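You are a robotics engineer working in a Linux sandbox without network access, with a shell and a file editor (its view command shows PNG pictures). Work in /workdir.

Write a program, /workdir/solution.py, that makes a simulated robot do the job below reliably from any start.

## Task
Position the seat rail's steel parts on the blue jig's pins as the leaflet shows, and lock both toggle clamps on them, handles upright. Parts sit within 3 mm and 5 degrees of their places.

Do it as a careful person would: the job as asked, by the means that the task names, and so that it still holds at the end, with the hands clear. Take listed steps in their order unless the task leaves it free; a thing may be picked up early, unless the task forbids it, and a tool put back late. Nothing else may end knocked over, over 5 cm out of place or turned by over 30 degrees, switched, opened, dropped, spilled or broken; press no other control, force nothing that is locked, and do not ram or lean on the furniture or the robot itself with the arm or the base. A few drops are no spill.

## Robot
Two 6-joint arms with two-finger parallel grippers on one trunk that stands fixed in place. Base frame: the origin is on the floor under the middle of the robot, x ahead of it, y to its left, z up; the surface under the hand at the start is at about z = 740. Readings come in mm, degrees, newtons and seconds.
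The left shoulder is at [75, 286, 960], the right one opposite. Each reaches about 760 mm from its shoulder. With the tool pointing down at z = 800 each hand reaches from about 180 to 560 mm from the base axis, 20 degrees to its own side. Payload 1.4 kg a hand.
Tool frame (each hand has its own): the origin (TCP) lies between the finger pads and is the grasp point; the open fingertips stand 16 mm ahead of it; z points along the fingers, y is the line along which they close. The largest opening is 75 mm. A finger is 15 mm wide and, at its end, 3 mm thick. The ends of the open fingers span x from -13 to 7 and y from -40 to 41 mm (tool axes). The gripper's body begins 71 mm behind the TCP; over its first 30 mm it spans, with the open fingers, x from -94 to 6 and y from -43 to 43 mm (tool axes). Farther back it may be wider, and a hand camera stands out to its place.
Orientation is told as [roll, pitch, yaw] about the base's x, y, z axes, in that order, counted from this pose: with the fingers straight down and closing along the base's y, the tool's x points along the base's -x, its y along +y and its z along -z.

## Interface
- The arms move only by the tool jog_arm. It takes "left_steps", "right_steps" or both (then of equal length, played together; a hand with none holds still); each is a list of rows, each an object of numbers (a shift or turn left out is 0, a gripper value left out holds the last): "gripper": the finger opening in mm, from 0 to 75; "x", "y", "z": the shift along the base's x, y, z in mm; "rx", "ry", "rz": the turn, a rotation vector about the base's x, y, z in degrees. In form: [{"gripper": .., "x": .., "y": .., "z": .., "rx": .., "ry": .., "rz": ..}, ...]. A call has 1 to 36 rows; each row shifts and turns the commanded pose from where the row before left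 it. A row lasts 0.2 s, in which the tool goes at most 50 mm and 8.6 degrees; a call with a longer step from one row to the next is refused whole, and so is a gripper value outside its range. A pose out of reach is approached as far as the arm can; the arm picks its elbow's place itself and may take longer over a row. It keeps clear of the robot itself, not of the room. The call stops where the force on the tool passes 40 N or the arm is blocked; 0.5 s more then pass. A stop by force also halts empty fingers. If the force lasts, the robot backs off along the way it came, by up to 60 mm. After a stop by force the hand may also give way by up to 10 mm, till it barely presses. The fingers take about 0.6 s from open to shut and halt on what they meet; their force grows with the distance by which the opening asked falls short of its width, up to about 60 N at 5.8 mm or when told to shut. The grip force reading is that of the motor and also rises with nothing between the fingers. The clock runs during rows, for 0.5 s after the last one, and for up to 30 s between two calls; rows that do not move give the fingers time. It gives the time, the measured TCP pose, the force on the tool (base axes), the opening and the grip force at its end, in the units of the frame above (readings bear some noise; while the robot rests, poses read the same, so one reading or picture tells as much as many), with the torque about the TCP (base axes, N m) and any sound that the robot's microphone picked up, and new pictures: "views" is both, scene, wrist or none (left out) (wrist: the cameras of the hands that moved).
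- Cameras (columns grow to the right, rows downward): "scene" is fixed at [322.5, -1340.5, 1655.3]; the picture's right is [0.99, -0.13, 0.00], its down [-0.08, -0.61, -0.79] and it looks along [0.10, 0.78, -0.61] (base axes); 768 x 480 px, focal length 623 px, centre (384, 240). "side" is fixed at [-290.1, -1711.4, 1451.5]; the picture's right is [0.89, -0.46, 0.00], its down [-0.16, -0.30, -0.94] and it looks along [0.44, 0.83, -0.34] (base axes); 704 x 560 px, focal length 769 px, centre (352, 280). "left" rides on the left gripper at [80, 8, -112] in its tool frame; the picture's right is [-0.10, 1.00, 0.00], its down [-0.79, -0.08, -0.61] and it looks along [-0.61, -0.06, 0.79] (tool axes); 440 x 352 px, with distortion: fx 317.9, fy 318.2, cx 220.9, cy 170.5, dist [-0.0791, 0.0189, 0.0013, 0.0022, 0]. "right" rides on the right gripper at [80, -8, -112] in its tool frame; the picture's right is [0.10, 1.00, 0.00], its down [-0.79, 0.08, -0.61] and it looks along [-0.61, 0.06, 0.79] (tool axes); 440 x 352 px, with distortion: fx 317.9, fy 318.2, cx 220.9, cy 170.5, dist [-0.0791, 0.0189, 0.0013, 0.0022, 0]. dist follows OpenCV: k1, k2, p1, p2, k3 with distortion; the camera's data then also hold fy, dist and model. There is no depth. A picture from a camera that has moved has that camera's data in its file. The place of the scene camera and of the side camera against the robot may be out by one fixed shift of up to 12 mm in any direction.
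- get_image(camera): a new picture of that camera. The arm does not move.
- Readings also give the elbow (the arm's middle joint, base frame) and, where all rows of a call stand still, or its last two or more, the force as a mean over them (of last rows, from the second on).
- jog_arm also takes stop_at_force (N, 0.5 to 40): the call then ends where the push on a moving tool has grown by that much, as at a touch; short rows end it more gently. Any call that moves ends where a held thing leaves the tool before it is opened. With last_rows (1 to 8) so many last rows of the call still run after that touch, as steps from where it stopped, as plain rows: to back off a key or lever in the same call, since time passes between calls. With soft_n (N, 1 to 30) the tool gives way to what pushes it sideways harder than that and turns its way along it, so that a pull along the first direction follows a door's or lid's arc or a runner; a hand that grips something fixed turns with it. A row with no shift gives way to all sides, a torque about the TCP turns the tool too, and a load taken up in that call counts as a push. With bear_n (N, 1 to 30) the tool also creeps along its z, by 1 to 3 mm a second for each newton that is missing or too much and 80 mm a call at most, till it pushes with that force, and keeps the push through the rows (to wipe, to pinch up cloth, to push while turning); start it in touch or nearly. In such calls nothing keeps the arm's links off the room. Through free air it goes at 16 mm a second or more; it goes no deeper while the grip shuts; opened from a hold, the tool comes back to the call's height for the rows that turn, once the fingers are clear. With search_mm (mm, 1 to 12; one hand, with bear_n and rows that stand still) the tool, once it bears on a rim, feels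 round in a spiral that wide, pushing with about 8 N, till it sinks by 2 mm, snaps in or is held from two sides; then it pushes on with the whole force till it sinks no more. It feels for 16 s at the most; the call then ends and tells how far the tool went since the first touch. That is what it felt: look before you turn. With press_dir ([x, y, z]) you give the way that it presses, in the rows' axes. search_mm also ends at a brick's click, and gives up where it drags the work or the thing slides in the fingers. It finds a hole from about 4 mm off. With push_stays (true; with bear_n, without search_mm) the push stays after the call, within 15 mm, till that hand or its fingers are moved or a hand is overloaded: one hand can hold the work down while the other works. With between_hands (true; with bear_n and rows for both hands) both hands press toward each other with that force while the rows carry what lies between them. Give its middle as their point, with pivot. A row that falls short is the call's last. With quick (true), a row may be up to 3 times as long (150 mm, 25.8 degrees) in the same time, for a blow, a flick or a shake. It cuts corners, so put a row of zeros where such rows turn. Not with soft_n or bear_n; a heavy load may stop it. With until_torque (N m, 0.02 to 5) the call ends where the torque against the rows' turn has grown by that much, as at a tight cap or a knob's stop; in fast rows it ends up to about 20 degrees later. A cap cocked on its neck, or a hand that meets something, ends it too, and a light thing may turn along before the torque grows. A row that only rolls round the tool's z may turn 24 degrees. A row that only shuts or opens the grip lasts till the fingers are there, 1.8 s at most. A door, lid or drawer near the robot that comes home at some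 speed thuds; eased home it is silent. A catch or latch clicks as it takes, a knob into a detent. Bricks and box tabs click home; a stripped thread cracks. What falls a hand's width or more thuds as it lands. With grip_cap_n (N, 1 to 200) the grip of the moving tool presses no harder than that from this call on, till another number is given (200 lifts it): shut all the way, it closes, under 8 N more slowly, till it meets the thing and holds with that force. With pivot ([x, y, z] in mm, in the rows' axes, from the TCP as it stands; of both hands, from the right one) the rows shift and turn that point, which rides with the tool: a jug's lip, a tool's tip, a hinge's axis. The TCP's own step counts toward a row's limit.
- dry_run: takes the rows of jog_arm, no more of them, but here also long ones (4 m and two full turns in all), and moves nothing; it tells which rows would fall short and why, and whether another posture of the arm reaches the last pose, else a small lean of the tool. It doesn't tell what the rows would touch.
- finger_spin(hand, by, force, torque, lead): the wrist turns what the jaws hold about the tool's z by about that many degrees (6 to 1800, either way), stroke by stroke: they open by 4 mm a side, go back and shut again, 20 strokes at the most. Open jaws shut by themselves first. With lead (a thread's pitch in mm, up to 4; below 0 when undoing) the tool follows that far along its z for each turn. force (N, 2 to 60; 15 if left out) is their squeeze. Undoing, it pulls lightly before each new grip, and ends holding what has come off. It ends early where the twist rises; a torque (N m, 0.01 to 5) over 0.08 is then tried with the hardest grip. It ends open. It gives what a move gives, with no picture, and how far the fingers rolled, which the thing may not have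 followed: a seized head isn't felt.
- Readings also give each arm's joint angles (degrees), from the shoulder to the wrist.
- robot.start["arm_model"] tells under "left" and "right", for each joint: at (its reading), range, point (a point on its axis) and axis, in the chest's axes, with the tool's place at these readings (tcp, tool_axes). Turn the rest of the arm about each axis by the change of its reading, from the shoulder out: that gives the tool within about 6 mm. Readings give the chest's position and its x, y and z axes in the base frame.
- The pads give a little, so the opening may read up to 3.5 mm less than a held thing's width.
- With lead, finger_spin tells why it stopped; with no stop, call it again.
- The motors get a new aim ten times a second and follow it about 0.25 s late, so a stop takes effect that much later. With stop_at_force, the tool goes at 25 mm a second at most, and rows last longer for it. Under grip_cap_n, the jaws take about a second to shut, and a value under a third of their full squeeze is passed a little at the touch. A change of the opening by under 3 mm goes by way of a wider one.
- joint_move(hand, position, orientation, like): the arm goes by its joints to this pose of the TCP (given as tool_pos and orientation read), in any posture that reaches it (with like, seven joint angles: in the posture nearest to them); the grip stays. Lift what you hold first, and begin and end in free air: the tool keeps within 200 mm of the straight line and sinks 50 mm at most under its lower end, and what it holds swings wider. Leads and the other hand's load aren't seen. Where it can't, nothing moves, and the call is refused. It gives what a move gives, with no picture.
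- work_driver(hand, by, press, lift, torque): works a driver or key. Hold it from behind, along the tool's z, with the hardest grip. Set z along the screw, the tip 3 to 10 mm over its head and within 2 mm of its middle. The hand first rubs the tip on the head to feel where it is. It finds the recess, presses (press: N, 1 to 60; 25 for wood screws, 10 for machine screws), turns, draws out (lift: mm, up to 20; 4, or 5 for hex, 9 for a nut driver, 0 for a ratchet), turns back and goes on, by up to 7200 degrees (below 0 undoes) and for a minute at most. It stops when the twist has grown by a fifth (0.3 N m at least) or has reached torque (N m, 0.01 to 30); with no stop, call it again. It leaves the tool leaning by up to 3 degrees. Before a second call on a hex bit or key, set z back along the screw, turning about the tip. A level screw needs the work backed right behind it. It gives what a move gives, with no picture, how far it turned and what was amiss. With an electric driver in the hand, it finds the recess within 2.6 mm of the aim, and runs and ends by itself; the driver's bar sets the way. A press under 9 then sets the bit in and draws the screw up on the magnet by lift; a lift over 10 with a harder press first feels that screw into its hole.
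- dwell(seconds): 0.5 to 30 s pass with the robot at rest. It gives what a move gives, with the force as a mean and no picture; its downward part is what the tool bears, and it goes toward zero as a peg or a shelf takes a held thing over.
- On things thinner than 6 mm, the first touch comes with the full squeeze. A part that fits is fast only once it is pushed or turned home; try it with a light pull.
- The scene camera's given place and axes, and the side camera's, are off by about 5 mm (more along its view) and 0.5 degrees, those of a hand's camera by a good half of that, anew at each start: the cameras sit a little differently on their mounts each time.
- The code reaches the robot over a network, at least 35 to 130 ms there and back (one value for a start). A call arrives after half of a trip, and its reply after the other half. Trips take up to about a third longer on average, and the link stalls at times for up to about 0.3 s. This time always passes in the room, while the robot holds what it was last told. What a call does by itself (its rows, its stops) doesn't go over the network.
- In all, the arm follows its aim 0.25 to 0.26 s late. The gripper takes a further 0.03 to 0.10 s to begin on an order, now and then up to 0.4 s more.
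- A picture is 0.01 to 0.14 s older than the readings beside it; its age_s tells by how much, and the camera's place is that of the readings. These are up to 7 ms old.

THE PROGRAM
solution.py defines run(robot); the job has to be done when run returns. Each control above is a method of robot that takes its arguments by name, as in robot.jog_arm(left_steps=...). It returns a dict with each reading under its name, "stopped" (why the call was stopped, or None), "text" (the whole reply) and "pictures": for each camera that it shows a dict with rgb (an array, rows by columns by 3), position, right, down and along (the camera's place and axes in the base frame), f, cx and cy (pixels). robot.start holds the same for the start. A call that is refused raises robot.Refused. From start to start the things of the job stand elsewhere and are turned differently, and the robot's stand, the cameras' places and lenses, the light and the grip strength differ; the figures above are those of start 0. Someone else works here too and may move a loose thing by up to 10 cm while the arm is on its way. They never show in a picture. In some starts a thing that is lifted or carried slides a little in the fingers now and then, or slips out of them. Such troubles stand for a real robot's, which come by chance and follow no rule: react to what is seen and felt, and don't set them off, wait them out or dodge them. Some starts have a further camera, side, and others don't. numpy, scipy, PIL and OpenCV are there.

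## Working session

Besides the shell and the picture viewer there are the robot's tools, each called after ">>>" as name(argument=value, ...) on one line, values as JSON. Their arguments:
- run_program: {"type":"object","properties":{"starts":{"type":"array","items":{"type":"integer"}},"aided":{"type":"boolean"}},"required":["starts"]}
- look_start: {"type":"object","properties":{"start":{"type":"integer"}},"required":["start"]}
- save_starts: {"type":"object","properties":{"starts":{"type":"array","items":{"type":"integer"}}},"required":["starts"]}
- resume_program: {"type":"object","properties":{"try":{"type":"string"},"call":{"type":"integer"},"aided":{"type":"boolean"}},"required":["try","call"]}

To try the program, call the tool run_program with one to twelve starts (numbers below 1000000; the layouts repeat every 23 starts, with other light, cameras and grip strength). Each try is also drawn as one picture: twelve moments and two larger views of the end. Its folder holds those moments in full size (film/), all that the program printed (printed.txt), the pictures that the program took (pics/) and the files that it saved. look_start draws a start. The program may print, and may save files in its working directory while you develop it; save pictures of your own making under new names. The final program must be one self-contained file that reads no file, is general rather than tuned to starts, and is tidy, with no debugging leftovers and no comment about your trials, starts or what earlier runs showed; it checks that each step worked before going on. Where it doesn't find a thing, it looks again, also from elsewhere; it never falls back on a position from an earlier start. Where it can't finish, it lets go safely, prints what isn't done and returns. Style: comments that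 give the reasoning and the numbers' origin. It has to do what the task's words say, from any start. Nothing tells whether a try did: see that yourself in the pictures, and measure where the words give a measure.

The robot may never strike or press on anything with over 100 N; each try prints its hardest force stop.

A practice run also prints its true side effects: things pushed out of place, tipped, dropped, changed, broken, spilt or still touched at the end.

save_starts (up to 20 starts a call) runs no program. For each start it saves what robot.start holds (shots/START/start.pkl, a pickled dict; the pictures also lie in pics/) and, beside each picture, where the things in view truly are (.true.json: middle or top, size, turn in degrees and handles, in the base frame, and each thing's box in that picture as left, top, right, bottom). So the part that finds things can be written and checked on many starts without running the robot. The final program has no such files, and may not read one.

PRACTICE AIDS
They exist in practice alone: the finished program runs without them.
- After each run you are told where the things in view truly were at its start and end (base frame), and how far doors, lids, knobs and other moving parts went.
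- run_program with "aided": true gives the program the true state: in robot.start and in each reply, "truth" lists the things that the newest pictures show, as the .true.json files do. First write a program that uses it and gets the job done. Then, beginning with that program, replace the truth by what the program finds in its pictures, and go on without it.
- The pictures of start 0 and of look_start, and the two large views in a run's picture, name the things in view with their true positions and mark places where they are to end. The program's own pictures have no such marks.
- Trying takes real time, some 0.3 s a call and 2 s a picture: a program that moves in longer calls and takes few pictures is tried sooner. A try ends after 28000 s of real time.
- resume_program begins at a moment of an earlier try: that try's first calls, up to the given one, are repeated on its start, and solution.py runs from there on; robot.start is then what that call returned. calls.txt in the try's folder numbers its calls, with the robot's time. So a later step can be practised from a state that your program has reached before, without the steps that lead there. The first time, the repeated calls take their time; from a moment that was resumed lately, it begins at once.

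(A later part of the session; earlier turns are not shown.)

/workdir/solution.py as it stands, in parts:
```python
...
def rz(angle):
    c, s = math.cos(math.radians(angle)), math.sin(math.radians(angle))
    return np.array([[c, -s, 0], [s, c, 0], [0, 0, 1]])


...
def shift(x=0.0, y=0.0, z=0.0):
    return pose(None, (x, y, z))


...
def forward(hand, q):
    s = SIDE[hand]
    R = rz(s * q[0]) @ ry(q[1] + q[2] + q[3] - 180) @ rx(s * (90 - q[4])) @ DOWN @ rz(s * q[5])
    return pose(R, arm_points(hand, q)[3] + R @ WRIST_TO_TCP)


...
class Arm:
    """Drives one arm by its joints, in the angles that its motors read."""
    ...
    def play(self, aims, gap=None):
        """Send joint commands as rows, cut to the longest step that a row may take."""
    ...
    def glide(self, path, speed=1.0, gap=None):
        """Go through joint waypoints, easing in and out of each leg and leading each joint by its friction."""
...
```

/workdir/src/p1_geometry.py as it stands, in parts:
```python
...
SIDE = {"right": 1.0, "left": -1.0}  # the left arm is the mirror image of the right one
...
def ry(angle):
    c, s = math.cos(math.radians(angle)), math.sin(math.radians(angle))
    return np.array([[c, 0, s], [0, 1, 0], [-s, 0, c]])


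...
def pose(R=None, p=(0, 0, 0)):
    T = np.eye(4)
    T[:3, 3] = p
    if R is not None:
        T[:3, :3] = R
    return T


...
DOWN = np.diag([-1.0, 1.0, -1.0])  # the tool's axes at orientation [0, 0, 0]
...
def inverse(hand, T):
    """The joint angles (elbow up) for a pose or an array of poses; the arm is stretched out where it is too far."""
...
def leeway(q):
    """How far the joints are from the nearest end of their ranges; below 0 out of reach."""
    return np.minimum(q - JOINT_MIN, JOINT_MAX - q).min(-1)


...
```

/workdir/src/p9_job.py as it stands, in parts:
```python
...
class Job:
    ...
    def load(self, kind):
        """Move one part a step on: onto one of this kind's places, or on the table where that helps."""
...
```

```bash
cd /workdir; W=200 dev/lg 014_start0 100 160; echo; W=200 dev/lg 014_start0 365 385 "travel|look_at|survey"
```

```text
[100] grip 36 -> 35.9 0.0N
[103] look right: jig q0.76 sh0.4 s1; chann q0.70 sh0.9 s1 e[0.8 4 -0 ] 0d tilt0/0
[103] seated True channel [0 0 0 0 0 0.]
[103] next_move [404.9 -231.2 739.7] -> 2.6 bulkhead right grip(w1.6 pitch20) jig[0 45 35.6]@0
[103] pick bulkhead right grip(w1.6 pitch20)
[105] look right: jig q0.74 sh0.4 s2; bulkh q0.75 sh1.0 s1 e[0 3 -0.1] 1d tilt0/0
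[107] look right: jig q0.76 sh0.3 s1 missing ['bulk']
[107] pick SETBACK the bulkhead isn't where it was
[107] back_off
[109] look right: jig q0.72 sh0.2 s3; bulkh q0.82 sh1.0 s0 e[0.3 3.1 0.2] -0d tilt0/0
[111] look right: jig q0.71 sh0.3 s1
[111] next_move [394 -42.1 739.9] -> 2.8 bulkhead right grip(w1.6 pitch20) jig[0 -45 35.6]@180
[111] pick bulkhead right grip(w1.6 pitch20)
[113] look right: jig q0.73 sh0.3 s3; bulkh q0.73 sh1.0 s1 e[-0.3 2.7 0.1] 0d tilt0/0
[115] look right: jig q0.82 sh0.3 s1
[120] grip 0 -> 1.1 60.0N
[122] look right: jig q0.79 sh0.3 s1; bulkh* q0.76 sh0.6 s2 e[0.8 3.8 0 ] 0d tilt1/0
[122] put bulkhead right jig[0 -45 35.6]@180
[124] look right: jig q0.67 sh0.2 s2; bulkh* q0.72 sh0.6 s3 e[0.9 3.3 -0.8] 0d tilt0/0
[126] look right: jig q0.72 sh0.2 s1; bulkh* q0.59 sh0.6 s1 e[1.7 3.2 -1 ] 0d tilt1/0
[128] press tol 3.5 miss [0.8 -0.3]
[129] press tol 3.5 miss [0.5 1.7]
[130] press tol 1.0 miss [0.9 0.9]
[131] grip 8.6 -> 8.2 0.0N
[134] look right: jig q0.71 sh0.3 s1; bulkh q0.63 sh0.6 s1 e[0.6 3.5 -0.3] 1d tilt0/0
[134] seated True bulkhead [0 0 0 0 0 0.]
[134] next_move [319.1 -213.4 740 ] -> 3.4 bulkhead right grip(w1.6 pitch20) jig[0 45 35.6]@0
[134] pick bulkhead right grip(w1.6 pitch20)
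[136] look right: jig q0.72 sh0.3 s0; bulkh q0.68 sh1.0 s0 e[0.1 2.8 0.1] 0d tilt0/0
[138] look right: jig q0.69 sh0.3 s3
[145] grip 0 -> 0.8 60.6N
[147] look right: jig q0.71 sh0.3 s1; bulkh* q0.71 sh0.6 s0 e[-0.1 3.2 0.1] 0d tilt0/0
[147] put bulkhead right jig[0 45 35.6]@0
[149] look right: jig q0.63 sh0.2 s2; bulkh* q0.71 sh0.6 s1 e[0.5 3.8 -0.7] 0d tilt1/0
[153] look right: jig q0.68 sh0.2 s1; bulkh* q0.66 sh0.6 s4 e[0.9 3.7 -0.6] 0d tilt0/0
[157] press tol 3.5 miss [0.5 0 ]
[158] press tol 3.5 miss [0.2 1.5]
[159] press tol 1.0 miss [0.4 0.1]
[160] grip 8.6 -> 8.0 0.1N

[365] nudge off [0 -0.2 -0.1 0.3 0.1 -0 ] dp [0.3 -0.4 1.5] F[-0.8 -0.5 -0.5]
[365] settle tol 1.2 miss [0.6 1.5] 
[366] grip 0 -> 32.5 60.1N
[367] slide miss [-1.3 1.5 -0.9 -0.1 -0.1 -0 ] F[0.3 -0.3 0.2]
[368] look right: jig q0.67 sh0.1 s1; belt * q0.68 sh0.6 s1 e[0.7 1.7 -1.7] 0d tilt1/0
[368] put belt bracket right jig[0 0 64.]@0
[370] look right: jig q0.74 sh0.1 s7; belt * q0.69 sh0.7 s4 e[0.5 3.4 -1.6] -0d tilt0/1
[371] nudge off [-0.1 0.4 -0.7 0.2 -0.1 -0.1] dp [1.7 -0.2 0 ] F[1.6 0.1 -1.2]
[371] settle tol 2.0 miss [1.8 0 ] 
[372] slide miss [-0.8 0.3 0.4 -0.2 -0.2 -0.1] F[0.6 0.6 0.1]
[373] look right: jig q0.47 sh0.0 s20; belt * q0.69 sh0.7 s1 e[0.3 3.8 -1.9] 0d tilt0/1
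[374] nudge off [0.3 0.2 -0.3 0.1 0.2 0 ] dp [0.2 1.7 -0.7] F[0.2 -0.1 0 ]
[374] settle tol 1.0 miss [0.6 -0.7] 
[375] nudge off [0.1 -0.1 -0.5 0.9 0 0 ] dp [-1.3 0.1 3 ] F[1.3 0.6 2.3]
[375] press tol 3.5 miss [1.6 3 ]
[376] nudge off [0.1 -0.6 -1.3 2 0 -0 ] dp [-1.3 0.2 10.6] F[0.8 0.9 4.1]
[377] nudge off [0.1 -1.6 -1.6 3 0.1 -0 ] dp [-1.5 0.2 20.2] F[3.1 1.3 8.6]
[377] press tol 3.5 miss [1.3 10.2]
[377] put SETBACK the belt bracket doesn't go down
[377] back_off
[378] nudge off [0 0.1 -0.8 0.2 -0.1 -0 ] dp [2.5 0.9 3 ] F[2.2 0.8 0.5]
[379] nudge off [0.2 -0 -0.3 -0.2 0.1 0.1] dp [2 1.6 1.7] F[3.2 0.5 0.6]
[380] nudge off [0 -0.1 0.5 -0.5 -0.1 0 ] dp [0.2 0.3 -1.1] F[-1.5 0 -1.9]
[381] nudge off [-0.1 -0.1 -0.5 -0.2 -0.1 0 ] dp [3.2 0 3.2] F[1.7 1.4 0.5]
[382] look right: jig q0.73 sh0.1 s3; belt * q0.64 sh0.7 s15 e[0.2 3.2 -0.1] 0d tilt1/4
[382] put belt bracket right jig[0 0 64.]@0
[384] look right: jig q0.74 sh0.1 s4; belt * q0.66 sh0.7 s10 e[0.1 3.7 -0.4] 0d tilt0/3
[384] settle tol 2.0 miss [0.9 -0.1] 
[385] slide miss [-0.6 -0.7 1 -0 -0.1 0.1] F[-0.2 -1.3 -1.3]
```

```bash
cd /workdir; W=200 dev/lg 014_start2 232 256 "travel|look_at|survey"; echo; W=200 dev/lg 014_start2 288 306 "travel|look_at|survey"
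```

```text
[232] look right: seat q0.81 sh1.0 s7 e[6.8 -1.3 -0 ] 0d tilt0/0
[234] look right: 
[235] nudge off [-0.1 -0.4 0.7 -0.8 0.2 0 ] dp [1.8 -1.2 1.2] F[2.9 1.5 -0.7]
[236] nudge off [-0.1 -0.4 -0.1 0.2 -0 -0.1] dp [1.2 -0.2 4.9] F[-4.8 -2.9 0.2]
[237] nudge off [-0 -0.4 1.3 -0.3 0.1 0 ] dp [-2.5 -1.6 -3.6] F[-3.5 -1.4 0.5]
[237] settle tol 2.5 miss [0.7 -3.5] 
[238] slide miss [5.3 -0.5 3.5 -0.2 0.5 0.3] F[-3.4 -1.1 0.2]
[239] nudge off [-0.1 0.4 0.4 -0.2 0.1 -0 ] dp [-1 -1.8 -6 ] F[-1.2 0.2 0.4]
[240] nudge off [-0.1 0.4 -0.1 -0.1 0 -0 ] dp [-0.2 -0.9 -4 ] F[3.3 2 -0.9]
[241] nudge off [-0.1 0.5 0.2 -0.3 -0.1 -0.1] dp [-0.6 -1.2 -5.5] F[5 3 -1.1]
[242] nudge off [0 0.1 -0.4 0 0 -0 ] dp [1.1 0.5 1.2] F[1.6 0.8 -0.4]
[243] nudge off [-0 0 0.3 -0.1 -0 -0.1] dp [-0.6 -0.6 -1.7] F[1.9 1.4 -0.7]
[243] settle tol 2.0 miss [1 -1.7] 
[244] slide miss [-4.7 -2.1 -0.9 0.2 -0.3 -0.2] F[-2.4 -0.8 0.9]
[245] nudge off [-0.1 -0.4 -0.3 0.3 -0 -0.1] dp [1.4 0.1 5 ] F[-3.7 -2.3 -0.2]
[246] nudge off [-0.1 -0.2 0.7 -0.7 -0 -0 ] dp [0.5 -1.2 -0.9] F[-3 -2.2 0.2]
[247] nudge off [-0 -0.2 0 -0.1 -0 -0.1] dp [0.9 0.4 2.3] F[-4.5 -1.4 -0.6]
[248] nudge off [-0.1 0.4 -0.7 0.5 -0.1 -0.1] dp [0.4 -0.5 -0.8] F[-3.7 -1.3 -0.1]
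[249] nudge off [0 0.3 -0.4 0.2 0 0 ] dp [0.1 0.6 -0.8] F[1.4 0.3 -1.6]
[250] nudge off [-0 0.3 -0.6 0.2 0 0 ] dp [1 0.2 -0 ] F[3 2.3 -0.3]
[251] nudge off [-0 -0.1 0.7 -0.3 0.1 0.1] dp [-1.1 -1.2 -2.7] F[2.1 1 -0.3]
[252] nudge off [-0.1 -0.1 -0.2 -0.1 -0 0 ] dp [2.1 -0.3 2.9] F[0.1 -0.3 -0.1]
[253] nudge off [-0.1 -0.1 0 -0 -0.1 -0 ] dp [0.7 -0.4 1.4] F[-3.4 -1.6 0 ]
[254] nudge off [-0 -0 -0.2 0 -0 0 ] dp [1 -0.1 1.7] F[0.7 0 0 ]
[254] settle SETBACK the right arm won't come to rest at its aim
[254] pick SETBACK the right arm won't come to rest at its aim
[254] back_off
[255] nudge off [-0 -0.2 -1.2 0.5 -0 -0.1] dp [3.1 1.5 8.5] F[2 0.1 0.5]
[256] nudge off [0.1 -0.1 0.2 0.1 -0 0 ] dp [-1.4 0 -1 ] F[1 0.2 0.4]

[288] look right: jig q0.62 sh0.0 s0
[289] nudge off [-0.1 -0.1 0.4 -0.5 -0.1 -0.1] dp [0.2 -0.6 -1.3] F[-2.6 1.7 -0.5]
[290] nudge off [-0 -0.1 -1.3 0.6 -0.1 -0 ] dp [3.6 -1.3 6.2] F[1.2 0 0.7]
[291] nudge off [-0.1 0 -0.1 -0.3 -0.1 -0.1] dp [1.4 -1.1 0 ] F[-0.6 -0.6 0.1]
[292] nudge off [-0.1 0.1 -0.3 0.2 -0.1 -0.1] dp [-0.2 -0.3 0 ] F[-1.3 -0.1 -0.1]
[292] settle tol 2.5 miss [3.1 0.3] 
[293] slide miss [0.6 -2.3 -0.9 0.3 -0.1 0 ] F[-1 -0.6 0.4]
[294] nudge off [-0.1 -0.5 0.8 -0.5 -0 -0.1] dp [-0.5 -0.5 1.1] F[0.7 0.6 -0.3]
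[294] settle tol 2.0 miss [1.8 1.1] 
[295] slide miss [0.9 -3.5 -1.9 0.6 -0 0.1] F[0.5 0.1 1.7]
[296] nudge off [-0.1 0.1 -0.5 0.2 -0 -0.2] dp [0.7 -1.4 0.9] F[-1.1 0 -0.8]
[297] nudge off [-0.2 -0.2 0.2 -0.3 -0 -0.1] dp [0.3 -1.7 1.1] F[-2.4 1.8 0.5]
[298] nudge off [-0 -0.1 -0.1 0.1 -0 -0 ] dp [0.4 -0.5 1 ] F[2.1 -0.3 -0.1]
[299] nudge off [-0 -0 -0 0.1 0.2 -0 ] dp [-0.3 -0.8 0.7] F[-1.5 1.4 0.6]
[300] nudge off [-0.1 -0.1 -0 -0 0.2 -0.1] dp [-0.1 -1.6 0.8] F[2.4 -1.2 1.2]
[301] nudge off [-0.1 -0.1 0.1 -0.1 0.1 -0.1] dp [-0.2 -1.3 0.7] F[0.5 -0.7 1.6]
[302] nudge off [-0.1 -0.1 -0 -0 0.2 0 ] dp [-0.1 -1 0.8] F[2.4 -0.7 -0.9]
[303] nudge off [-0.1 0 -0.2 0.1 0.2 0.1] dp [0.1 -1.1 0.8] F[2.9 -0.2 1.9]
[304] nudge off [-0.1 -0.2 0.2 -0.1 0.2 0 ] dp [-0.5 -1.3 0.7] F[-0.9 0 1.1]
[305] nudge off [-0.1 -0.1 0.1 -0.1 -0 0 ] dp [-0.1 -0.7 0.7] F[1.5 -0.2 1.2]
[305] settle SETBACK the right arm won't come to rest at its aim
[305] pick SETBACK the right arm won't come to rest at its aim
[305] back_off
[306] nudge off [-0 -0.1 1.5 -0.7 -0 0 ] dp [-4 1.4 -5.8] F[-2.6 1.2 -0.1]
```

```bash
cd /workdir; ls runs; ls -t tmp | head -80; for r in runs/00[1-8]*; do echo $r $(ls $r | tr '\n' ' '); done; head -c 1500 runs/014_start2/calls.txt
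```

```text
003_start20
004_start3
005_start3
006_start3
007_start3
008_start0
008_start1
008_start2
009_start0
009_start1
010_start0
010_start12
010_start13
010_start22
010_start5
010_start9
011_start1
011_start3
012_start0
012_start1
012_start2
012_start4
012_start5
012_start6
013_start21
014_start0
014_start2
014_start4
014_start5
ov.png
e5.py
e4.py
c2.py
c.py
e3.py
p.py
o2.txt
o1.txt
plan.py
e2.py
e1.py
src_bak1
h.py
why.py
o1
o2
leaf.pkl
leaf.py
lens.pkl
m1.jpg
m2.jpg
f.py
m.jpg
e.py
m12.jpg
m0.jpg
d.py
m_channel.jpg
m_seat.jpg
cal12.pkl
cal22.pkl
cal5.pkl
cal9.pkl
cal0.pkl
cal13.pkl
a.py
b.py
cal.pkl
log.pkl
run_collect.py
layouts.pkl
k.py
j.py
grip.pkl
g.py
sc3.jpg
sc2.jpg
sc1.jpg
sc0.jpg
runs/003_start20 pics
runs/004_start3 calls.txt film film.png log.pkl pics printed.txt solution.py
runs/005_start3 calls.txt film film.png log.pkl pics printed.txt solution.py
runs/006_start3 calls.txt film film.png pics printed.txt solution.py
runs/007_start3 calls.txt film film.png log.pkl pics printed.txt solution.py
runs/008_start0 calls.txt film film.png pics printed.txt solution.py
runs/008_start1 calls.txt film film.png pics printed.txt solution.py
runs/008_start2 calls.txt film film.png pics printed.txt solution.py
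1 3.3 s jog_arm
2 8.1 s jog_arm
3 8.2 s get_image
4 12.6 s get_image
5 20.2 s jog_arm
6 20.4 s get_image
7 28.1 s jog_arm
8 28.3 s get_image
9 35.0 s jog_arm
10 41.2 s jog_arm
11 41.3 s get_image
12 46.4 s jog_arm
13 46.6 s get_image
14 55.6 s jog_arm
15 59.5 s jog_arm
16 59.6 s get_image
17 67.2 s jog_arm
18 67.3 s get_image
19 74.4 s jog_arm
20 74.5 s get_image
21 80.0 s jog_arm
22 84.2 s jog_arm
23 84.3 s get_image
24 89.7 s jog_arm
25 89.8 s get_image
26 95.7 s jog_arm
27 98.9 s jog_arm
28 99.0 s get_image
29 103.7 s jog_arm
30 107.3 s jog_arm
31 107.5 s get_image
32 111.3 s jog_arm
33 111.4 s get_image
34 116.5 s jog_arm
35 122.5 s jog_arm
36 122.6 s get_image
37 127.6 s jog_arm
38 127.8 s get_image
39 136.6 s jog_arm
40 144.1 s jog_arm
41 144.2 s get_image
42 147.5 s jog_arm
43 147.7 s get_image
44 150.8 s jog_arm
45 152.0 s jog_arm
46 154.2 s jog_arm
47 155.5 s jog_arm
48 156.8 s jog_arm
49 158.1 s jog_arm
50 159.3 s jog_arm
51 160.6 s jog_arm
52 163.8 s jog_arm
53 163.9 s get_image
54 188.7 s jog_arm
55 194.6 s jog_arm
56 194.7 s get_image
57 197.2 s jog_arm
58 199.1 s jog_arm
59 199.2 s get_image
60 201.5 s jog_arm
61 202.8 s jog_arm
62 204.0 s jog_arm
63 205.3 s jog_arm
64 206.5 s jog_arm
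65 207.8 s jog_arm
66 209.0 s jog_arm
67 210.2 s jog_arm
68 211.5 s jog_arm
69 212.7 s jog_arm
70 213.9 s jog_arm
71 218.8 s jog_arm
72 224.1 s jog_arm
73 224.2 s get_image
74 232.8 s jog_arm
75 233.0 s get_image
76 238.5 s jog_arm
77 238.7 s get_image
78 241.0 s jog_arm
79 243.3 s
```

```bash
cd /workdir; cat > tmp/exp1.py <<'EOF'

import pickle
def run(robot):
    rng=np.random.default_rng(1); log=[]
    for hand in ('right',):
        arm=Arm(robot,hand); s=SIDE[hand]
        def go(tag,aims,**k):
            q0=arm.q.copy(); a0=arm.aim.copy(); arm.play(aims); log.append(dict(tag=tag,q0=q0,a0=a0,aims=np.array(aims),q=arm.q.copy(),post=post,**k))
        for post,(x,y,z,p) in enumerate([(330,-330*s,950,-10),(560,-330*s,1045,-25)]):
            g=inverse(hand,pose(ry(p)@DOWN,(x,y,z))); print(g,leeway(g))
            arm.glide([g])
            c=g.copy()
            for way,n in ((1,14),(-1,24),(1,20)):
                for k in range(n):
                    c=c+way*0.2*np.array([.5,1,-1,1,1,1]); go('stair',[c])
            for k in range(24):
                goal=g+rng.uniform(-1,1,6)*0.8; amp=np.array([0.5,1.4,1.0,1.1,1.0,0.8])
                n=(8,12)[k%2]; hold=(1,1,2,2)[k%4]
                aims=[goal+amp*(1-i/n*0.8)*(-1)**i for i in range(n) for _ in range(hold)]+[goal]
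                go('dither',aims,goal=goal,n=n,hold=hold)
    pickle.dump(log,open('log.pkl','wb'))
EOF
cat src/p1*.py src/p6*.py tmp/exp1.py > solution.py; python3 - <<'EOF'
exec(open('/workdir/src/p1_geometry.py').read())
for x,y,z,p in [(330,-330,950,-10),(560,-330,1045,-25)]:
    g=inverse('right',pose(ry(p)@DOWN,(x,y,z))); print(g,leeway(g))
EOF
```

```text
[ -6.02045858   0.59964548 109.9185881   59.53581705  88.95642339
  -5.92965095] 25.464182953887892
[-3.65535535 52.53092162 13.76       88.75374067 88.45604096 -3.31367949] -13.24
```

>>> run_program(starts=[2])

```text
start 2: the program ran to its end; ended at 290 s after 166 calls; force stops 0; side effects: none; picture: runs/015_start2/film.png
truly, at the start (base frame, mm): deep rail channel middle [291.0, 80.0, 753.0], turned 88.0 degrees; shallow closing panel middle [349.0, -655.0, 748.0], turned 72.0 degrees; dark bulkhead middle [251.0, -299.0, 751.0], turned 103.0 degrees; weld nut middle [237.0, -179.0, 745.0], turned 101.0 degrees; seat bracket middle [590.0, 73.0, 759.0], turned 156.0 degrees; dark bulkhead middle [297.0, -145.0, 751.0], turned -110.0 degrees; weld nut middle [525.0, -211.0, 745.0], turned -125.0 degrees; seat bracket middle [525.0, -531.0, 759.0], turned -110.0 degrees; belt bracket middle [280.0, -416.0, 757.0], turned 150.0 degrees; yellow toggle clamp arm middle [432.0, -409.0, 891.0], turned to 88.0 degrees (shut -3.0, open 91.0); red toggle clamp arm middle [432.0, -91.0, 891.0], turned to 88.0 degrees (shut -3.0, open 91.0); red toggle clamp middle [432.0, -27.0, 851.0], turned to 88.0 degrees (shut 0.0, open 88.0); yellow toggle clamp middle [432.0, -473.0, 851.0], turned to 88.0 degrees (shut 0.0, open 88.0); leaflet middle [724.0, -230.0, 873.0], turned -84.0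 degrees
truly, at the end (base frame, mm): deep rail channel middle [291.0, 80.0, 753.0], turned 88.0 degrees; shallow closing panel middle [349.0, -655.0, 748.0], turned 72.0 degrees; dark bulkhead middle [251.0, -299.0, 751.0], turned 103.0 degrees; weld nut middle [237.0, -179.0, 745.0], turned 101.0 degrees; seat bracket middle [590.0, 73.0, 759.0], turned 156.0 degrees; dark bulkhead middle [297.0, -145.0, 751.0], turned -110.0 degrees; weld nut middle [525.0, -211.0, 745.0], turned -125.0 degrees; seat bracket middle [525.0, -531.0, 759.0], turned -110.0 degrees; belt bracket middle [280.0, -416.0, 757.0], turned 150.0 degrees; yellow toggle clamp arm middle [432.0, -409.0, 891.0], turned to 88.0 degrees (shut -3.0, open 91.0); red toggle clamp arm middle [432.0, -91.0, 891.0], turned to 88.0 degrees (shut -3.0, open 91.0); red toggle clamp middle [432.0, -27.0, 851.0], turned to 88.0 degrees (shut 0.0, open 88.0); yellow toggle clamp middle [432.0, -473.0, 851.0], turned to 88.0 degrees (shut 0.0, open 88.0); leaflet middle [724.0, -230.0, 873.0], turned -84.0 degrees
truly, parts that move: yellow toggle clamp arm turns from -3 (shut) to 91 (open) degrees: 88 at the start, 88 to 88 on the way, 88 at the end; red toggle clamp arm turns from -3 (shut) to 91 (open) degrees: 88 at the start, 88 to 88 on the way, 88 at the end; red toggle clamp turns from 0 (shut) to 88 (open) degrees: 88 at the start, 88 to 88 on the way, 88 at the end; yellow toggle clamp turns from 0 (shut) to 88 (open) degrees: 88 at the start, 88 to 88 on the way, 88 at the end
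[ -6.02045858   0.59964548 109.9185881   59.53581705  88.95642339
  -5.92965095] 25.464182953887892
[-3.65535535 52.53092162 13.76       88.75374067 88.45604096 -3.31367949] -13.24
```

```bash
cd /workdir; cat > tmp/a1.py <<'EOF'
import pickle,sys,numpy as np
np.set_printoptions(precision=2,suppress=True,linewidth=200)
log=pickle.load(open(f'runs/{sys.argv[1]}/log.pkl','rb'))
for post in map(int,sys.argv[2:]):
    L=[e for e in log if e['post']==post]
    print('stair: command - q')
    print(np.array([e['aims'][-1]-e['q'] for e in L if e['tag']=='stair']).T.round(2).__array__().__str__())
    for n in (8,12):
      for hold in (1,2):
        D=np.array([e['goal']-e['q'] for e in L if e['tag']=='dither' and e['n']==n and e['hold']==hold])
        if len(D): print(n,hold,len(D),D.mean(0),D.std(0))
EOF
python3 tmp/a1.py 015_start2 0
```

```text
stair: command - q
[[-0.04 -0.09  0.01  0.07  0.09  0.17  0.22  0.35  0.4   0.52  0.47  0.6   0.48  0.61  0.51  0.4   0.31  0.21  0.12  0.02  0.11 -0.   -0.03 -0.14 -0.18 -0.24 -0.35 -0.22 -0.18 -0.3  -0.38 -0.35
  -0.45 -0.5  -0.54 -0.48 -0.58 -0.39 -0.22 -0.08 -0.13  0.03  0.15  0.02  0.18  0.22  0.29  0.32  0.41  0.51  0.36  0.46  0.33  0.39  0.44  0.52  0.26  0.41]
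 [-0.16  0.06  0.26  0.44  0.62  0.78  0.5   0.72  0.68  0.95  0.53  0.8   0.87  1.09  0.87  0.67  0.36  0.16  0.04 -0.16 -0.42 -0.63 -0.76 -0.93 -1.11 -1.08 -1.06 -1.19 -1.06 -1.23 -1.18 -1.11
  -1.26 -1.21 -0.78 -1.01 -1.04 -0.78 -0.6  -0.4  -0.28 -0.06  0.14  0.25  0.43  0.54  0.8   0.88  0.88  0.68  0.84  0.78  0.61  0.78  0.56  0.59  0.81  0.92]
 [ 0.02 -0.2  -0.4  -0.58 -0.72 -0.86 -0.46 -0.68 -0.84 -1.08 -0.8  -1.05 -0.99 -1.21 -0.96 -0.79 -0.53 -0.33 -0.16  0.04  0.35  0.55  0.66  0.84  0.7   0.72  0.72  0.92  0.63  0.82  0.79  0.74
   0.89  0.89  0.55  0.78  0.61  0.43  0.23  0.04 -0.11 -0.33 -0.53 -0.64 -0.79 -0.84 -1.07 -1.06 -1.01 -0.72 -0.94 -0.8  -0.82 -0.93 -0.66 -0.64 -0.85 -1.03]
 [ 0.14  0.35  0.55  0.75  0.54  0.63  0.35  0.55  0.46  0.64  0.5   0.68  0.67  0.87  0.64  0.47  0.11 -0.09 -0.24 -0.44 -0.61 -0.6  -0.6  -0.71 -0.7  -0.66 -0.59 -0.69 -0.54 -0.66 -0.6  -0.66
  -0.76 -0.72 -0.64 -0.87 -0.57 -0.5  -0.3  -0.11  0.03  0.23  0.43  0.55  0.72  0.48  0.67  0.64  0.6   0.5   0.6   0.53  0.45  0.6   0.46  0.43  0.64  0.72]
 [ 0.14  0.23  0.43  0.62  0.47  0.56  0.35  0.54  0.48  0.68  0.62  0.81  0.5   0.69  0.49  0.31  0.19 -0.01 -0.2  -0.4  -0.38 -0.47 -0.4  -0.48 -0.47 -0.52 -0.7  -0.53 -0.57 -0.77 -0.75 -0.58
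  -0.77 -0.81 -0.72 -0.69 -0.84 -0.74 -0.32 -0.1  -0.02  0.17  0.38  0.44  0.65  0.59  0.69  0.36  0.54  0.8   0.53  0.71  0.54  0.62  0.69  0.75  0.51  0.69]
 [-0.04  0.12  0.32  0.48  0.6   0.78  0.55  0.68  0.73  0.96  1.01  1.15  0.63  0.76  0.56  0.45  0.27  0.07 -0.13 -0.33 -0.44 -0.65 -0.48 -0.59 -0.64 -0.7  -0.92 -0.8  -0.76 -0.99 -0.67 -0.55
  -0.75 -0.81 -0.76 -0.81 -0.91 -0.84 -0.56 -0.23 -0.08  0.09  0.31  0.38  0.64  0.79  0.95  0.6   0.79  0.9   0.86  1.06  0.55  0.61  0.77  0.85  0.8   0.95]]
8 1 6 [ 0.13 -0.03  0.03 -0.08 -0.05  0.08] [0.17 0.35 0.3  0.25 0.24 0.3 ]
8 2 6 [ 0.17 -0.28  0.1  -0.19  0.07  0.06] [0.06 0.11 0.08 0.08 0.04 0.05]
12 1 6 [ 0.17 -0.48  0.12 -0.18  0.16 -0.07] [0.11 0.38 0.22 0.13 0.15 0.17]
12 2 6 [ 0.12 -0.31  0.12 -0.09  0.06  0.14] [0.06 0.08 0.09 0.05 0.04 0.05]
```

```bash
cd /workdir; cat > tmp/exp1.py <<'EOF'

import pickle, time
POSTS=[(300,330,860,0,20),(480,300,800,-10,-40),(640,330,800,-30,0)]
VAR={'A':(8,1.4,0.5,[1,1,1,1,1,1]),'B':(8,1.4,0.5,[1,1,-1,1,1,1]),'C':(6,1.3,0.55,[1,1,-1,1,1,1]),'D':(6,1.3,0.55,[1,1,-1,-1,-1,1]),'E':(4,1.25,0.65,[1,1,-1,-1,-1,1])}
def run(robot):
    rng=np.random.default_rng(1); log=[]; t0=time.time()
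    hand='left'; arm=Arm(robot,hand); F=np.array([0.42,0.95,0.85,0.62,0.62,0.75])
    arm.glide([inverse(hand,pose(DOWN,(300,330,1000)))])
    for post,(x,y,z,p,yaw) in enumerate(POSTS):
        T=pose(rz(yaw)@ry(p)@DOWN,(x,y,z)); arm.glide([inverse(hand,T)])
        for k in range(50):
            v='ABCDE'[k%5]; n,a,b,sg=VAR[v]
            goal=inverse(hand,shift(*rng.uniform(-1,1,3)*(3,3,8))@T); q0=arm.q.copy()
            aims=[goal+F*sg*s*(-1)**i for i,s in enumerate(np.linspace(a,b,n)) for _ in range(2)]+[goal]
            arm.play(aims); log.append(dict(v=v,post=post,goal=goal,q=arm.q.copy(),q0=q0,dp=forward(hand,arm.q)[:3,3]-forward(hand,goal)[:3,3]))
    pickle.dump(log,open('log.pkl','wb')); print(time.time()-t0)
EOF
cat src/p1*.py src/p6*.py tmp/exp1.py > solution.py; python3 - <<'EOF'
exec(open('/workdir/solution.py').read())
for x,y,z,p,yaw in POSTS+[(300,330,1000,0,0)]:
    g=inverse('left',pose(rz(yaw)@ry(p)@DOWN,(x,y,z))); print(g,leeway(g))
EOF
```

```text
[ -9.09691885   9.40585431 122.80042808  47.79371761  90.
  10.90308115] 37.206282386571836
[  1.23468539  41.63038171  88.64290869  41.89846695  83.75808144
 -38.3378168 ] 43.10153304507801
[-3.20975503 61.77412858 54.51674417 33.74806299 88.39575219 -2.78045626] 27.516744170460242
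[-6.03000881  3.01620853 96.9554485  80.02834297 90.         -6.03000881] 4.971657026590933
```

>>> run_program(starts=[2])

```text
start 2: the program ran to its end; ended at 528 s after 154 calls; force stops 0; side effects: none; picture: runs/016_start2/film.png
truly, at the start (base frame, mm): deep rail channel middle [291.0, 80.0, 753.0], turned 88.0 degrees; shallow closing panel middle [349.0, -655.0, 748.0], turned 72.0 degrees; dark bulkhead middle [251.0, -299.0, 751.0], turned 103.0 degrees; weld nut middle [237.0, -179.0, 745.0], turned 101.0 degrees; seat bracket middle [590.0, 73.0, 759.0], turned 156.0 degrees; dark bulkhead middle [297.0, -145.0, 751.0], turned -110.0 degrees; weld nut middle [525.0, -211.0, 745.0], turned -125.0 degrees; seat bracket middle [525.0, -531.0, 759.0], turned -110.0 degrees; belt bracket middle [280.0, -416.0, 757.0], turned 150.0 degrees; yellow toggle clamp arm middle [432.0, -409.0, 891.0], turned to 88.0 degrees (shut -3.0, open 91.0); red toggle clamp arm middle [432.0, -91.0, 891.0], turned to 88.0 degrees (shut -3.0, open 91.0); red toggle clamp middle [432.0, -27.0, 851.0], turned to 88.0 degrees (shut 0.0, open 88.0); yellow toggle clamp middle [432.0, -473.0, 851.0], turned to 88.0 degrees (shut 0.0, open 88.0); leaflet middle [724.0, -230.0, 873.0], turned -84.0 degrees
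truly, at the end (base frame, mm): deep rail channel middle [291.0, 80.0, 753.0], turned 88.0 degrees; shallow closing panel middle [349.0, -655.0, 748.0], turned 72.0 degrees; dark bulkhead middle [251.0, -299.0, 751.0], turned 103.0 degrees; weld nut middle [237.0, -179.0, 745.0], turned 101.0 degrees; seat bracket middle [590.0, 73.0, 759.0], turned 156.0 degrees; dark bulkhead middle [297.0, -145.0, 751.0], turned -110.0 degrees; weld nut middle [525.0, -211.0, 745.0], turned -125.0 degrees; seat bracket middle [525.0, -531.0, 759.0], turned -110.0 degrees; belt bracket middle [280.0, -416.0, 757.0], turned 150.0 degrees; yellow toggle clamp arm middle [432.0, -409.0, 891.0], turned to 88.0 degrees (shut -3.0, open 91.0); red toggle clamp arm middle [432.0, -91.0, 891.0], turned to 88.0 degrees (shut -3.0, open 91.0); yellow toggle clamp middle [432.0, -473.0, 851.0], turned to 88.0 degrees (shut 0.0, open 88.0); red toggle clamp middle [432.0, -27.0, 851.0], turned to 88.0 degrees (shut 0.0, open 88.0); leaflet middle [724.0, -230.0, 873.0], turned -84.0 degrees
truly, parts that move: yellow toggle clamp arm turns from -3 (shut) to 91 (open) degrees: 88 at the start, 88 to 88 on the way, 88 at the end; red toggle clamp arm turns from -3 (shut) to 91 (open) degrees: 88 at the start, 88 to 88 on the way, 88 at the end; red toggle clamp turns from 0 (shut) to 88 (open) degrees: 88 at the start, 88 to 88 on the way, 88 at the end; yellow toggle clamp turns from 0 (shut) to 88 (open) degrees: 88 at the start, 88 to 88 on the way, 88 at the end
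514.8131659030914
```

```bash
cd /workdir; cat > tmp/a1.py <<'EOF'
import pickle,sys,numpy as np
np.set_printoptions(precision=2,suppress=True,linewidth=200)
log=pickle.load(open(f'runs/{sys.argv[1]}/log.pkl','rb'))
for post in sorted({e['post'] for e in log}):
    for v in sorted({e['v'] for e in log}):
        L=[e for e in log if e['post']==post and e['v']==v]
        D=np.array([e['q']-e['goal'] for e in L]); P=np.array([e['dp'] for e in L])
        print(post,v,D.mean(0),D.std(0),P.mean(0),P.std(0))
EOF
python3 tmp/a1.py 016_start2; ls -l --time-style=full-iso runs/016_start2 | head -8; ls -l --time-style=full-iso solution.py
```

```text
0 A [ 0.06 -0.02  0.1   0.14  0.08  0.11] [0.11 0.12 0.12 0.09 0.07 0.12] [-1.14 -0.31 -0.12] [0.64 0.39 0.4 ]
0 B [0.   0.05 0.14 0.09 0.03 0.07] [0.06 0.14 0.12 0.1  0.05 0.11] [-1.33 -0.19 -0.57] [0.41 0.32 0.48]
0 C [0.03 0.07 0.1  0.13 0.07 0.13] [0.06 0.14 0.12 0.13 0.04 0.12] [-1.26 -0.19 -0.47] [0.74 0.16 0.51]
0 D [0.06 0.11 0.09 0.11 0.06 0.04] [0.05 0.11 0.12 0.12 0.04 0.06] [-1.2  -0.31 -0.63] [0.56 0.28 0.58]
0 E [0.08 0.16 0.03 0.2  0.06 0.11] [0.09 0.16 0.12 0.14 0.08 0.08] [-1.26 -0.44 -0.56] [0.89 0.38 0.58]
1 A [ 0.15  0.32  0.34 -0.25  0.12  0.23] [0.07 0.25 0.16 0.11 0.07 0.11] [-2.11 -0.81 -3.55] [1.06 0.5  1.84]
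1 B [ 0.16  0.31  0.34 -0.27  0.12  0.22] [0.04 0.41 0.22 0.13 0.05 0.09] [-1.92 -0.9  -3.41] [1.16 0.28 2.7 ]
1 C [ 0.17  0.42  0.35 -0.38  0.12  0.24] [0.05 0.41 0.11 0.07 0.03 0.06] [-1.8  -1.02 -4.25] [0.94 0.31 2.63]
1 D [ 0.18  0.23  0.34 -0.17  0.1   0.22] [0.06 0.38 0.17 0.15 0.07 0.11] [-2.13 -1.1  -2.89] [1.66 0.25 2.58]
1 E [ 0.17  0.11  0.37 -0.19  0.08  0.28] [0.08 0.13 0.28 0.19 0.11 0.15] [-1.99 -1.12 -2.18] [1.14 0.56 1.39]
2 A [ 0.09  0.14  0.42 -0.17  0.18  0.26] [0.02 0.34 0.32 0.21 0.11 0.05] [-1.82 -0.71 -3.6 ] [1.7  0.17 4.2 ]
2 B [ 0.07  0.11  0.55 -0.15  0.13  0.18] [0.04 0.58 0.39 0.26 0.09 0.09] [-2.48 -0.58 -4.  ] [1.65 0.43 5.07]
2 C [ 0.09 -0.04  0.39 -0.07  0.18  0.21] [0.06 0.51 0.32 0.26 0.04 0.08] [-1.56 -0.68 -1.7 ] [2.42 0.71 5.55]
2 D [ 0.09  0.54  0.18 -0.02  0.14  0.21] [0.02 0.46 0.25 0.21 0.1  0.09] [-2.35 -0.83 -6.25] [1.95 0.41 5.01]
2 E [ 0.09  0.04  0.37 -0.06  0.14  0.2 ] [0.04 0.54 0.24 0.2  0.09 0.08] [-1.73 -0.77 -2.41] [1.9  0.47 5.16]
total 1340
-rw-r--r-- 1 agent agent    2942 1970-01-01 00:00:00.000000000 +0000 calls.txt
drwxr-xr-x 2 agent agent    4096 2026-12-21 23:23:25.895571125 +0000 film
-rw-r--r-- 1 agent agent 1291724 1970-01-01 00:00:00.000000000 +0000 film.png
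-rw-r--r-- 1 agent agent   46352 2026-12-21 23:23:06.019570440 +0000 log.pkl
drwxr-xr-x 2 agent agent    4096 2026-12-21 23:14:30.379552669 +0000 pics
-rw-r--r-- 1 agent agent      18 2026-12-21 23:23:06.019570440 +0000 printed.txt
-rw-r--r-- 1 agent agent   11996 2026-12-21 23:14:28.675767384 +0000 solution.py
-rw-r--r-- 1 agent agent 11996 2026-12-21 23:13:47.299551184 +0000 solution.py
```

```bash
cd /workdir; cat > tmp/exp1.py <<'EOF'

import pickle, time
def postures(hand,rng,n):
    out=[]
    while len(out)<n:
        r,a,z=rng.uniform(200,640),rng.uniform(0,20) if hand=='left' else rng.uniform(-50,-40),rng.uniform(830,900) if hand=='left' else rng.uniform(880,940)
        if hand=='right': r=max(r,300)
        T=pose(rz(a+rng.uniform(-60,60))@ry(rng.uniform(-35,15))@DOWN,(60+r*math.cos(math.radians(a)),-300*SIDE[hand]+r*math.sin(math.radians(a)),z))
        q=inverse(hand,T)
        if leeway(q)>6: out.append(q)
    return out
def run(robot):
    rng=np.random.default_rng(int(abs(robot.start['left_tool_pos'][0])*10)); log=[]
    for hand,n in (('left',16),('right',6)):
        arm=Arm(robot,hand); arm.glide([inverse(hand,pose(rz(0 if hand=='left' else -45)@ry(-10)@DOWN,(330,330,980) if hand=='left' else (270,-510,980)))])
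        for g in postures(hand,rng,n):
            sg=np.array([1,1,-1,rng.choice([-1,1]),1,1])
            arm.glide([g-2*sg])
            for k in range(4):
                way=sg*(-1)**k; c=g+way*rng.uniform(1.8,2.4); q0=arm.q.copy()
                arm.play(list(np.linspace(arm.aim,c,4)[1:])); log.append(dict(hand=hand,c=c,q=arm.q.copy(),q0=q0,way=way,g=g))
    pickle.dump(log,open('log.pkl','wb'))
EOF
cat src/p1*.py src/p6*.py tmp/exp1.py > solution.py; python3 - <<'EOF'
exec(open('/workdir/solution.py').read())
print(leeway(inverse('left',pose(ry(-10)@DOWN,(330,330,980)))),leeway(inverse('right',pose(rz(-45)@ry(-10)@DOWN,(270,-510,980)))))
print(np.round(postures('right',np.random.default_rng(1),6)))
EOF
```

```text
18.63693133607893 18.394628715752106
[[-42.  31.  85.  53.  74. -54.]
 [-43.   8. 117.  21.  86.  -6.]
 [-47.  21.  97.  45. 103.  35.]
 [-47.  42.  61.  73.  88. -31.]
 [-44.  43.  67.  50.  74. -36.]
 [-40.   6. 108.  57.  82. -43.]]
```

>>> run_program(starts=[2,25,48,71])

```text
start 2: the program ran to its end; ended at 198 s after 112 calls; force stops 0; side effects: none; picture: runs/017_start2/film.png
truly, at the start (base frame, mm): deep rail channel middle [291.0, 80.0, 753.0], turned 88.0 degrees; shallow closing panel middle [349.0, -655.0, 748.0], turned 72.0 degrees; dark bulkhead middle [251.0, -299.0, 751.0], turned 103.0 degrees; weld nut middle [237.0, -179.0, 745.0], turned 101.0 degrees; seat bracket middle [590.0, 73.0, 759.0], turned 156.0 degrees; dark bulkhead middle [297.0, -145.0, 751.0], turned -110.0 degrees; weld nut middle [525.0, -211.0, 745.0], turned -125.0 degrees; seat bracket middle [525.0, -531.0, 759.0], turned -110.0 degrees; belt bracket middle [280.0, -416.0, 757.0], turned 150.0 degrees; yellow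 toggle clamp arm middle [432.0, -409.0, 891.0], turned to 88.0 degrees (shut -3.0, open 91.0); red toggle clamp arm middle [432.0, -91.0, 891.0], turned to 88.0 degrees (shut -3.0, open 91.0); red toggle clamp middle [432.0, -27.0, 851.0], turned to 88.0 degrees (shut 0.0, open 88.0); yellow toggle clamp middle [432.0, -473.0, 851.0], turned to 88.0 degrees (shut 0.0, open 88.0); leaflet middle [724.0, -230.0, 873.0], turned -84.0 degrees
truly, at the end (base frame, mm): deep rail channel middle [291.0, 80.0, 753.0], turned 88.0 degrees; shallow closing panel middle [349.0, -655.0, 748.0], turned 72.0 degrees; dark bulkhead middle [251.0, -299.0, 751.0], turned 103.0 degrees; weld nut middle [237.0, -179.0, 745.0], turned 101.0 degrees; seat bracket middle [590.0, 73.0, 759.0], turned 156.0 degrees; dark bulkhead middle [297.0, -145.0, 751.0], turned -110.0 degrees; weld nut middle [525.0, -211.0, 745.0], turned -125.0 degrees; seat bracket middle [525.0, -531.0, 759.0], turned -110.0 degrees; belt bracket middle [280.0, -416.0, 757.0], turned 150.0 degrees; yellow toggle clamp middle [432.0, -473.0, 851.0], turned to 88.0 degrees (shut 0.0, open 88.0); yellow toggle clamp arm middle [432.0, -409.0, 891.0], turned to 88.0 degrees (shut -3.0, open 91.0)
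truly, parts that move: yellow toggle clamp arm turns from -3 (shut) to 91 (open) degrees: 88 at the start, 88 to 88 on the way, 88 at the end; red toggle clamp arm turns from -3 (shut) to 91 (open) degrees: 88 at the start, 88 to 88 on the way, 88 at the end; red toggle clamp turns from 0 (shut) to 88 (open) degrees: 88 at the start, 88 to 88 on the way, 88 at the end; yellow toggle clamp turns from 0 (shut) to 88 (open) degrees: 88 at the start, 88 to 88 on the way, 88 at the end

start 25: the program ran to its end; ended at 200 s after 112 calls; force stops 0; side effects: none; picture: runs/017_start25/film.png
truly, at the start (base frame, mm): deep rail channel middle [290.0, 80.0, 753.0], turned 88.0 degrees; shallow closing panel middle [349.0, -655.0, 748.0], turned 72.0 degrees; dark bulkhead middle [251.0, -299.0, 751.0], turned 103.0 degrees; weld nut middle [237.0, -179.0, 745.0], turned 101.0 degrees; seat bracket middle [590.0, 73.0, 759.0], turned 156.0 degrees; dark bulkhead middle [297.0, -145.0, 751.0], turned -110.0 degrees; weld nut middle [525.0, -211.0, 745.0], turned -125.0 degrees; seat bracket middle [525.0, -530.0, 759.0], turned -110.0 degrees; belt bracket middle [280.0, -416.0, 757.0], turned 150.0 degrees; yellow toggle clamp arm middle [432.0, -409.0, 891.0], turned to 88.0 degrees (shut -3.0, open 91.0); red toggle clamp arm middle [432.0, -90.0, 891.0], turned to 88.0 degrees (shut -3.0, open 91.0); yellow toggle clamp middle [432.0, -473.0, 851.0], turned to 88.0 degrees (shut 0.0, open 88.0); red toggle clamp middle [432.0, -27.0, 851.0], turned to 88.0 degrees (shut 0.0, open 88.0)
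truly, at the end (base frame, mm): deep rail channel middle [290.0, 80.0, 753.0], turned 88.0 degrees; shallow closing panel middle [349.0, -655.0, 748.0], turned 72.0 degrees; dark bulkhead middle [251.0, -299.0, 751.0], turned 103.0 degrees; weld nut middle [237.0, -179.0, 745.0], turned 101.0 degrees; seat bracket middle [590.0, 73.0, 759.0], turned 156.0 degrees; dark bulkhead middle [297.0, -145.0, 751.0], turned -110.0 degrees; weld nut middle [525.0, -211.0, 745.0], turned -125.0 degrees; seat bracket middle [525.0, -530.0, 759.0], turned -110.0 degrees; belt bracket middle [280.0, -416.0, 757.0], turned 150.0 degrees; yellow toggle clamp middle [432.0, -473.0, 851.0], turned to 88.0 degrees (shut 0.0, open 88.0); yellow toggle clamp arm middle [432.0, -409.0, 891.0], turned to 88.0 degrees (shut -3.0, open 91.0); red toggle clamp middle [432.0, -27.0, 851.0], turned to 88.0 degrees (shut 0.0, open 88.0); red toggle clamp arm middle [432.0, -90.0, 891.0], turned to 88.0 degrees (shut -3.0, open 91.0)
truly, parts that move: yellow toggle clamp arm turns from -3 (shut) to 91 (open) degrees: 88 at the start, 88 to 88 on the way, 88 at the end; red toggle clamp arm turns from -3 (shut) to 91 (open) degrees: 88 at the start, 88 to 88 on the way, 88 at the end; yellow toggle clamp turns from 0 (shut) to 88 (open) degrees: 88 at the start, 88 to 88 on the way, 88 at the end; red toggle clamp turns from 0 (shut) to 88 (open) degrees: 88 at the start, 88 to 88 on the way, 88 at the end

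start 48: the program ran to its end; ended at 185 s after 112 calls; force stops 0; side effects: none; picture: runs/017_start48/film.png
truly, at the start (base frame, mm): deep rail channel middle [291.0, 80.0, 753.0], turned 88.0 degrees; shallow closing panel middle [349.0, -655.0, 748.0], turned 72.0 degrees; dark bulkhead middle [251.0, -299.0, 751.0], turned 103.0 degrees; weld nut middle [237.0, -179.0, 745.0], turned 101.0 degrees; seat bracket middle [590.0, 73.0, 759.0], turned 156.0 degrees; dark bulkhead middle [297.0, -145.0, 751.0], turned -110.0 degrees; weld nut middle [525.0, -211.0, 745.0], turned -125.0 degrees; seat bracket middle [525.0, -531.0, 759.0], turned -110.0 degrees; belt bracket middle [280.0, -416.0, 757.0], turned 150.0 degrees; yellow toggle clamp arm middle [432.0, -409.0, 891.0], turned to 88.0 degrees (shut -3.0, open 91.0); yellow toggle clamp middle [432.0, -473.0, 851.0], turned to 88.0 degrees (shut 0.0, open 88.0); red toggle clamp arm middle [432.0, -91.0, 891.0], turned to 88.0 degrees (shut -3.0, open 91.0); red toggle clamp middle [432.0, -27.0, 851.0], turned to 88.0 degrees (shut 0.0, open 88.0)
truly, at the end (base frame, mm): deep rail channel middle [291.0, 80.0, 753.0], turned 88.0 degrees; shallow closing panel middle [349.0, -655.0, 748.0], turned 72.0 degrees; dark bulkhead middle [251.0, -299.0, 751.0], turned 103.0 degrees; weld nut middle [237.0, -179.0, 745.0], turned 101.0 degrees; seat bracket middle [590.0, 73.0, 759.0], turned 156.0 degrees; dark bulkhead middle [297.0, -145.0, 751.0], turned -110.0 degrees; weld nut middle [525.0, -211.0, 745.0], turned -125.0 degrees; seat bracket middle [525.0, -531.0, 759.0], turned -110.0 degrees; belt bracket middle [280.0, -416.0, 757.0], turned 150.0 degrees;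 yellow toggle clamp middle [432.0, -473.0, 851.0], turned to 88.0 degrees (shut 0.0, open 88.0); yellow toggle clamp arm middle [432.0, -409.0, 891.0], turned to 88.0 degrees (shut -3.0, open 91.0); red toggle clamp middle [432.0, -27.0, 851.0], turned to 88.0 degrees (shut 0.0, open 88.0)
truly, parts that move: yellow toggle clamp arm turns from -3 (shut) to 91 (open) degrees: 88 at the start, 88 to 88 on the way, 88 at the end; yellow toggle clamp turns from 0 (shut) to 88 (open) degrees: 88 at the start, 88 to 88 on the way, 88 at the end; red toggle clamp arm turns from -3 (shut) to 91 (open) degrees: 88 at the start, 88 to 88 on the way, 88 at the end; red toggle clamp turns from 0 (shut) to 88 (open) degrees: 88 at the start, 88 to 88 on the way, 88 at the end

start 71: the program ran to its end; ended at 184 s after 112 calls; force stops 0; side effects: none; picture: runs/017_start71/film.png
truly, at the start (base frame, mm): deep rail channel middle [290.0, 80.0, 753.0], turned 88.0 degrees; shallow closing panel middle [349.0, -655.0, 748.0], turned 72.0 degrees; dark bulkhead middle [251.0, -299.0, 751.0], turned 103.0 degrees; weld nut middle [237.0, -179.0, 745.0], turned 101.0 degrees; seat bracket middle [590.0, 73.0, 759.0], turned 156.0 degrees; dark bulkhead middle [297.0, -145.0, 751.0], turned -110.0 degrees; weld nut middle [525.0, -211.0, 745.0], turned -125.0 degrees; seat bracket middle [525.0, -530.0, 759.0], turned -110.0 degrees; belt bracket middle [280.0, -416.0, 757.0], turned 150.0 degrees; yellow toggle clamp arm middle [432.0, -409.0, 891.0], turned to 88.0 degrees (shut -3.0, open 91.0); yellow toggle clamp middle [432.0, -473.0, 851.0], turned to 88.0 degrees (shut 0.0, open 88.0); red toggle clamp arm middle [432.0, -90.0, 891.0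], turned to 88.0 degrees (shut -3.0, open 91.0); red toggle clamp middle [432.0, -27.0, 851.0], turned to 88.0 degrees (shut 0.0, open 88.0)
truly, at the end (base frame, mm): deep rail channel middle [290.0, 80.0, 753.0], turned 88.0 degrees; shallow closing panel middle [349.0, -655.0, 748.0], turned 72.0 degrees; dark bulkhead middle [251.0, -299.0, 751.0], turned 103.0 degrees; weld nut middle [237.0, -179.0, 745.0], turned 101.0 degrees; seat bracket middle [590.0, 73.0, 759.0], turned 156.0 degrees; dark bulkhead middle [297.0, -145.0, 751.0], turned -110.0 degrees; weld nut middle [525.0, -211.0, 745.0], turned -125.0 degrees; seat bracket middle [525.0, -530.0, 759.0], turned -110.0 degrees; belt bracket middle [280.0, -416.0, 757.0], turned 150.0 degrees; yellow toggle clamp middle [432.0, -473.0, 851.0], turned to 88.0 degrees (shut 0.0, open 88.0); yellow toggle clamp arm middle [432.0, -409.0, 891.0], turned to 88.0 degrees (shut -3.0, open 91.0)
truly, parts that move: yellow toggle clamp arm turns from -3 (shut) to 91 (open) degrees: 88 at the start, 88 to 88 on the way, 88 at the end; yellow toggle clamp turns from 0 (shut) to 88 (open) degrees: 88 at the start, 88 to 88 on the way, 88 at the end; red toggle clamp arm turns from -3 (shut) to 91 (open) degrees: 88 at the start, 88 to 88 on the way, 88 at the end; red toggle clamp turns from 0 (shut) to 88 (open) degrees: 88 at the start, 88 to 88 on the way, 88 at the end
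```

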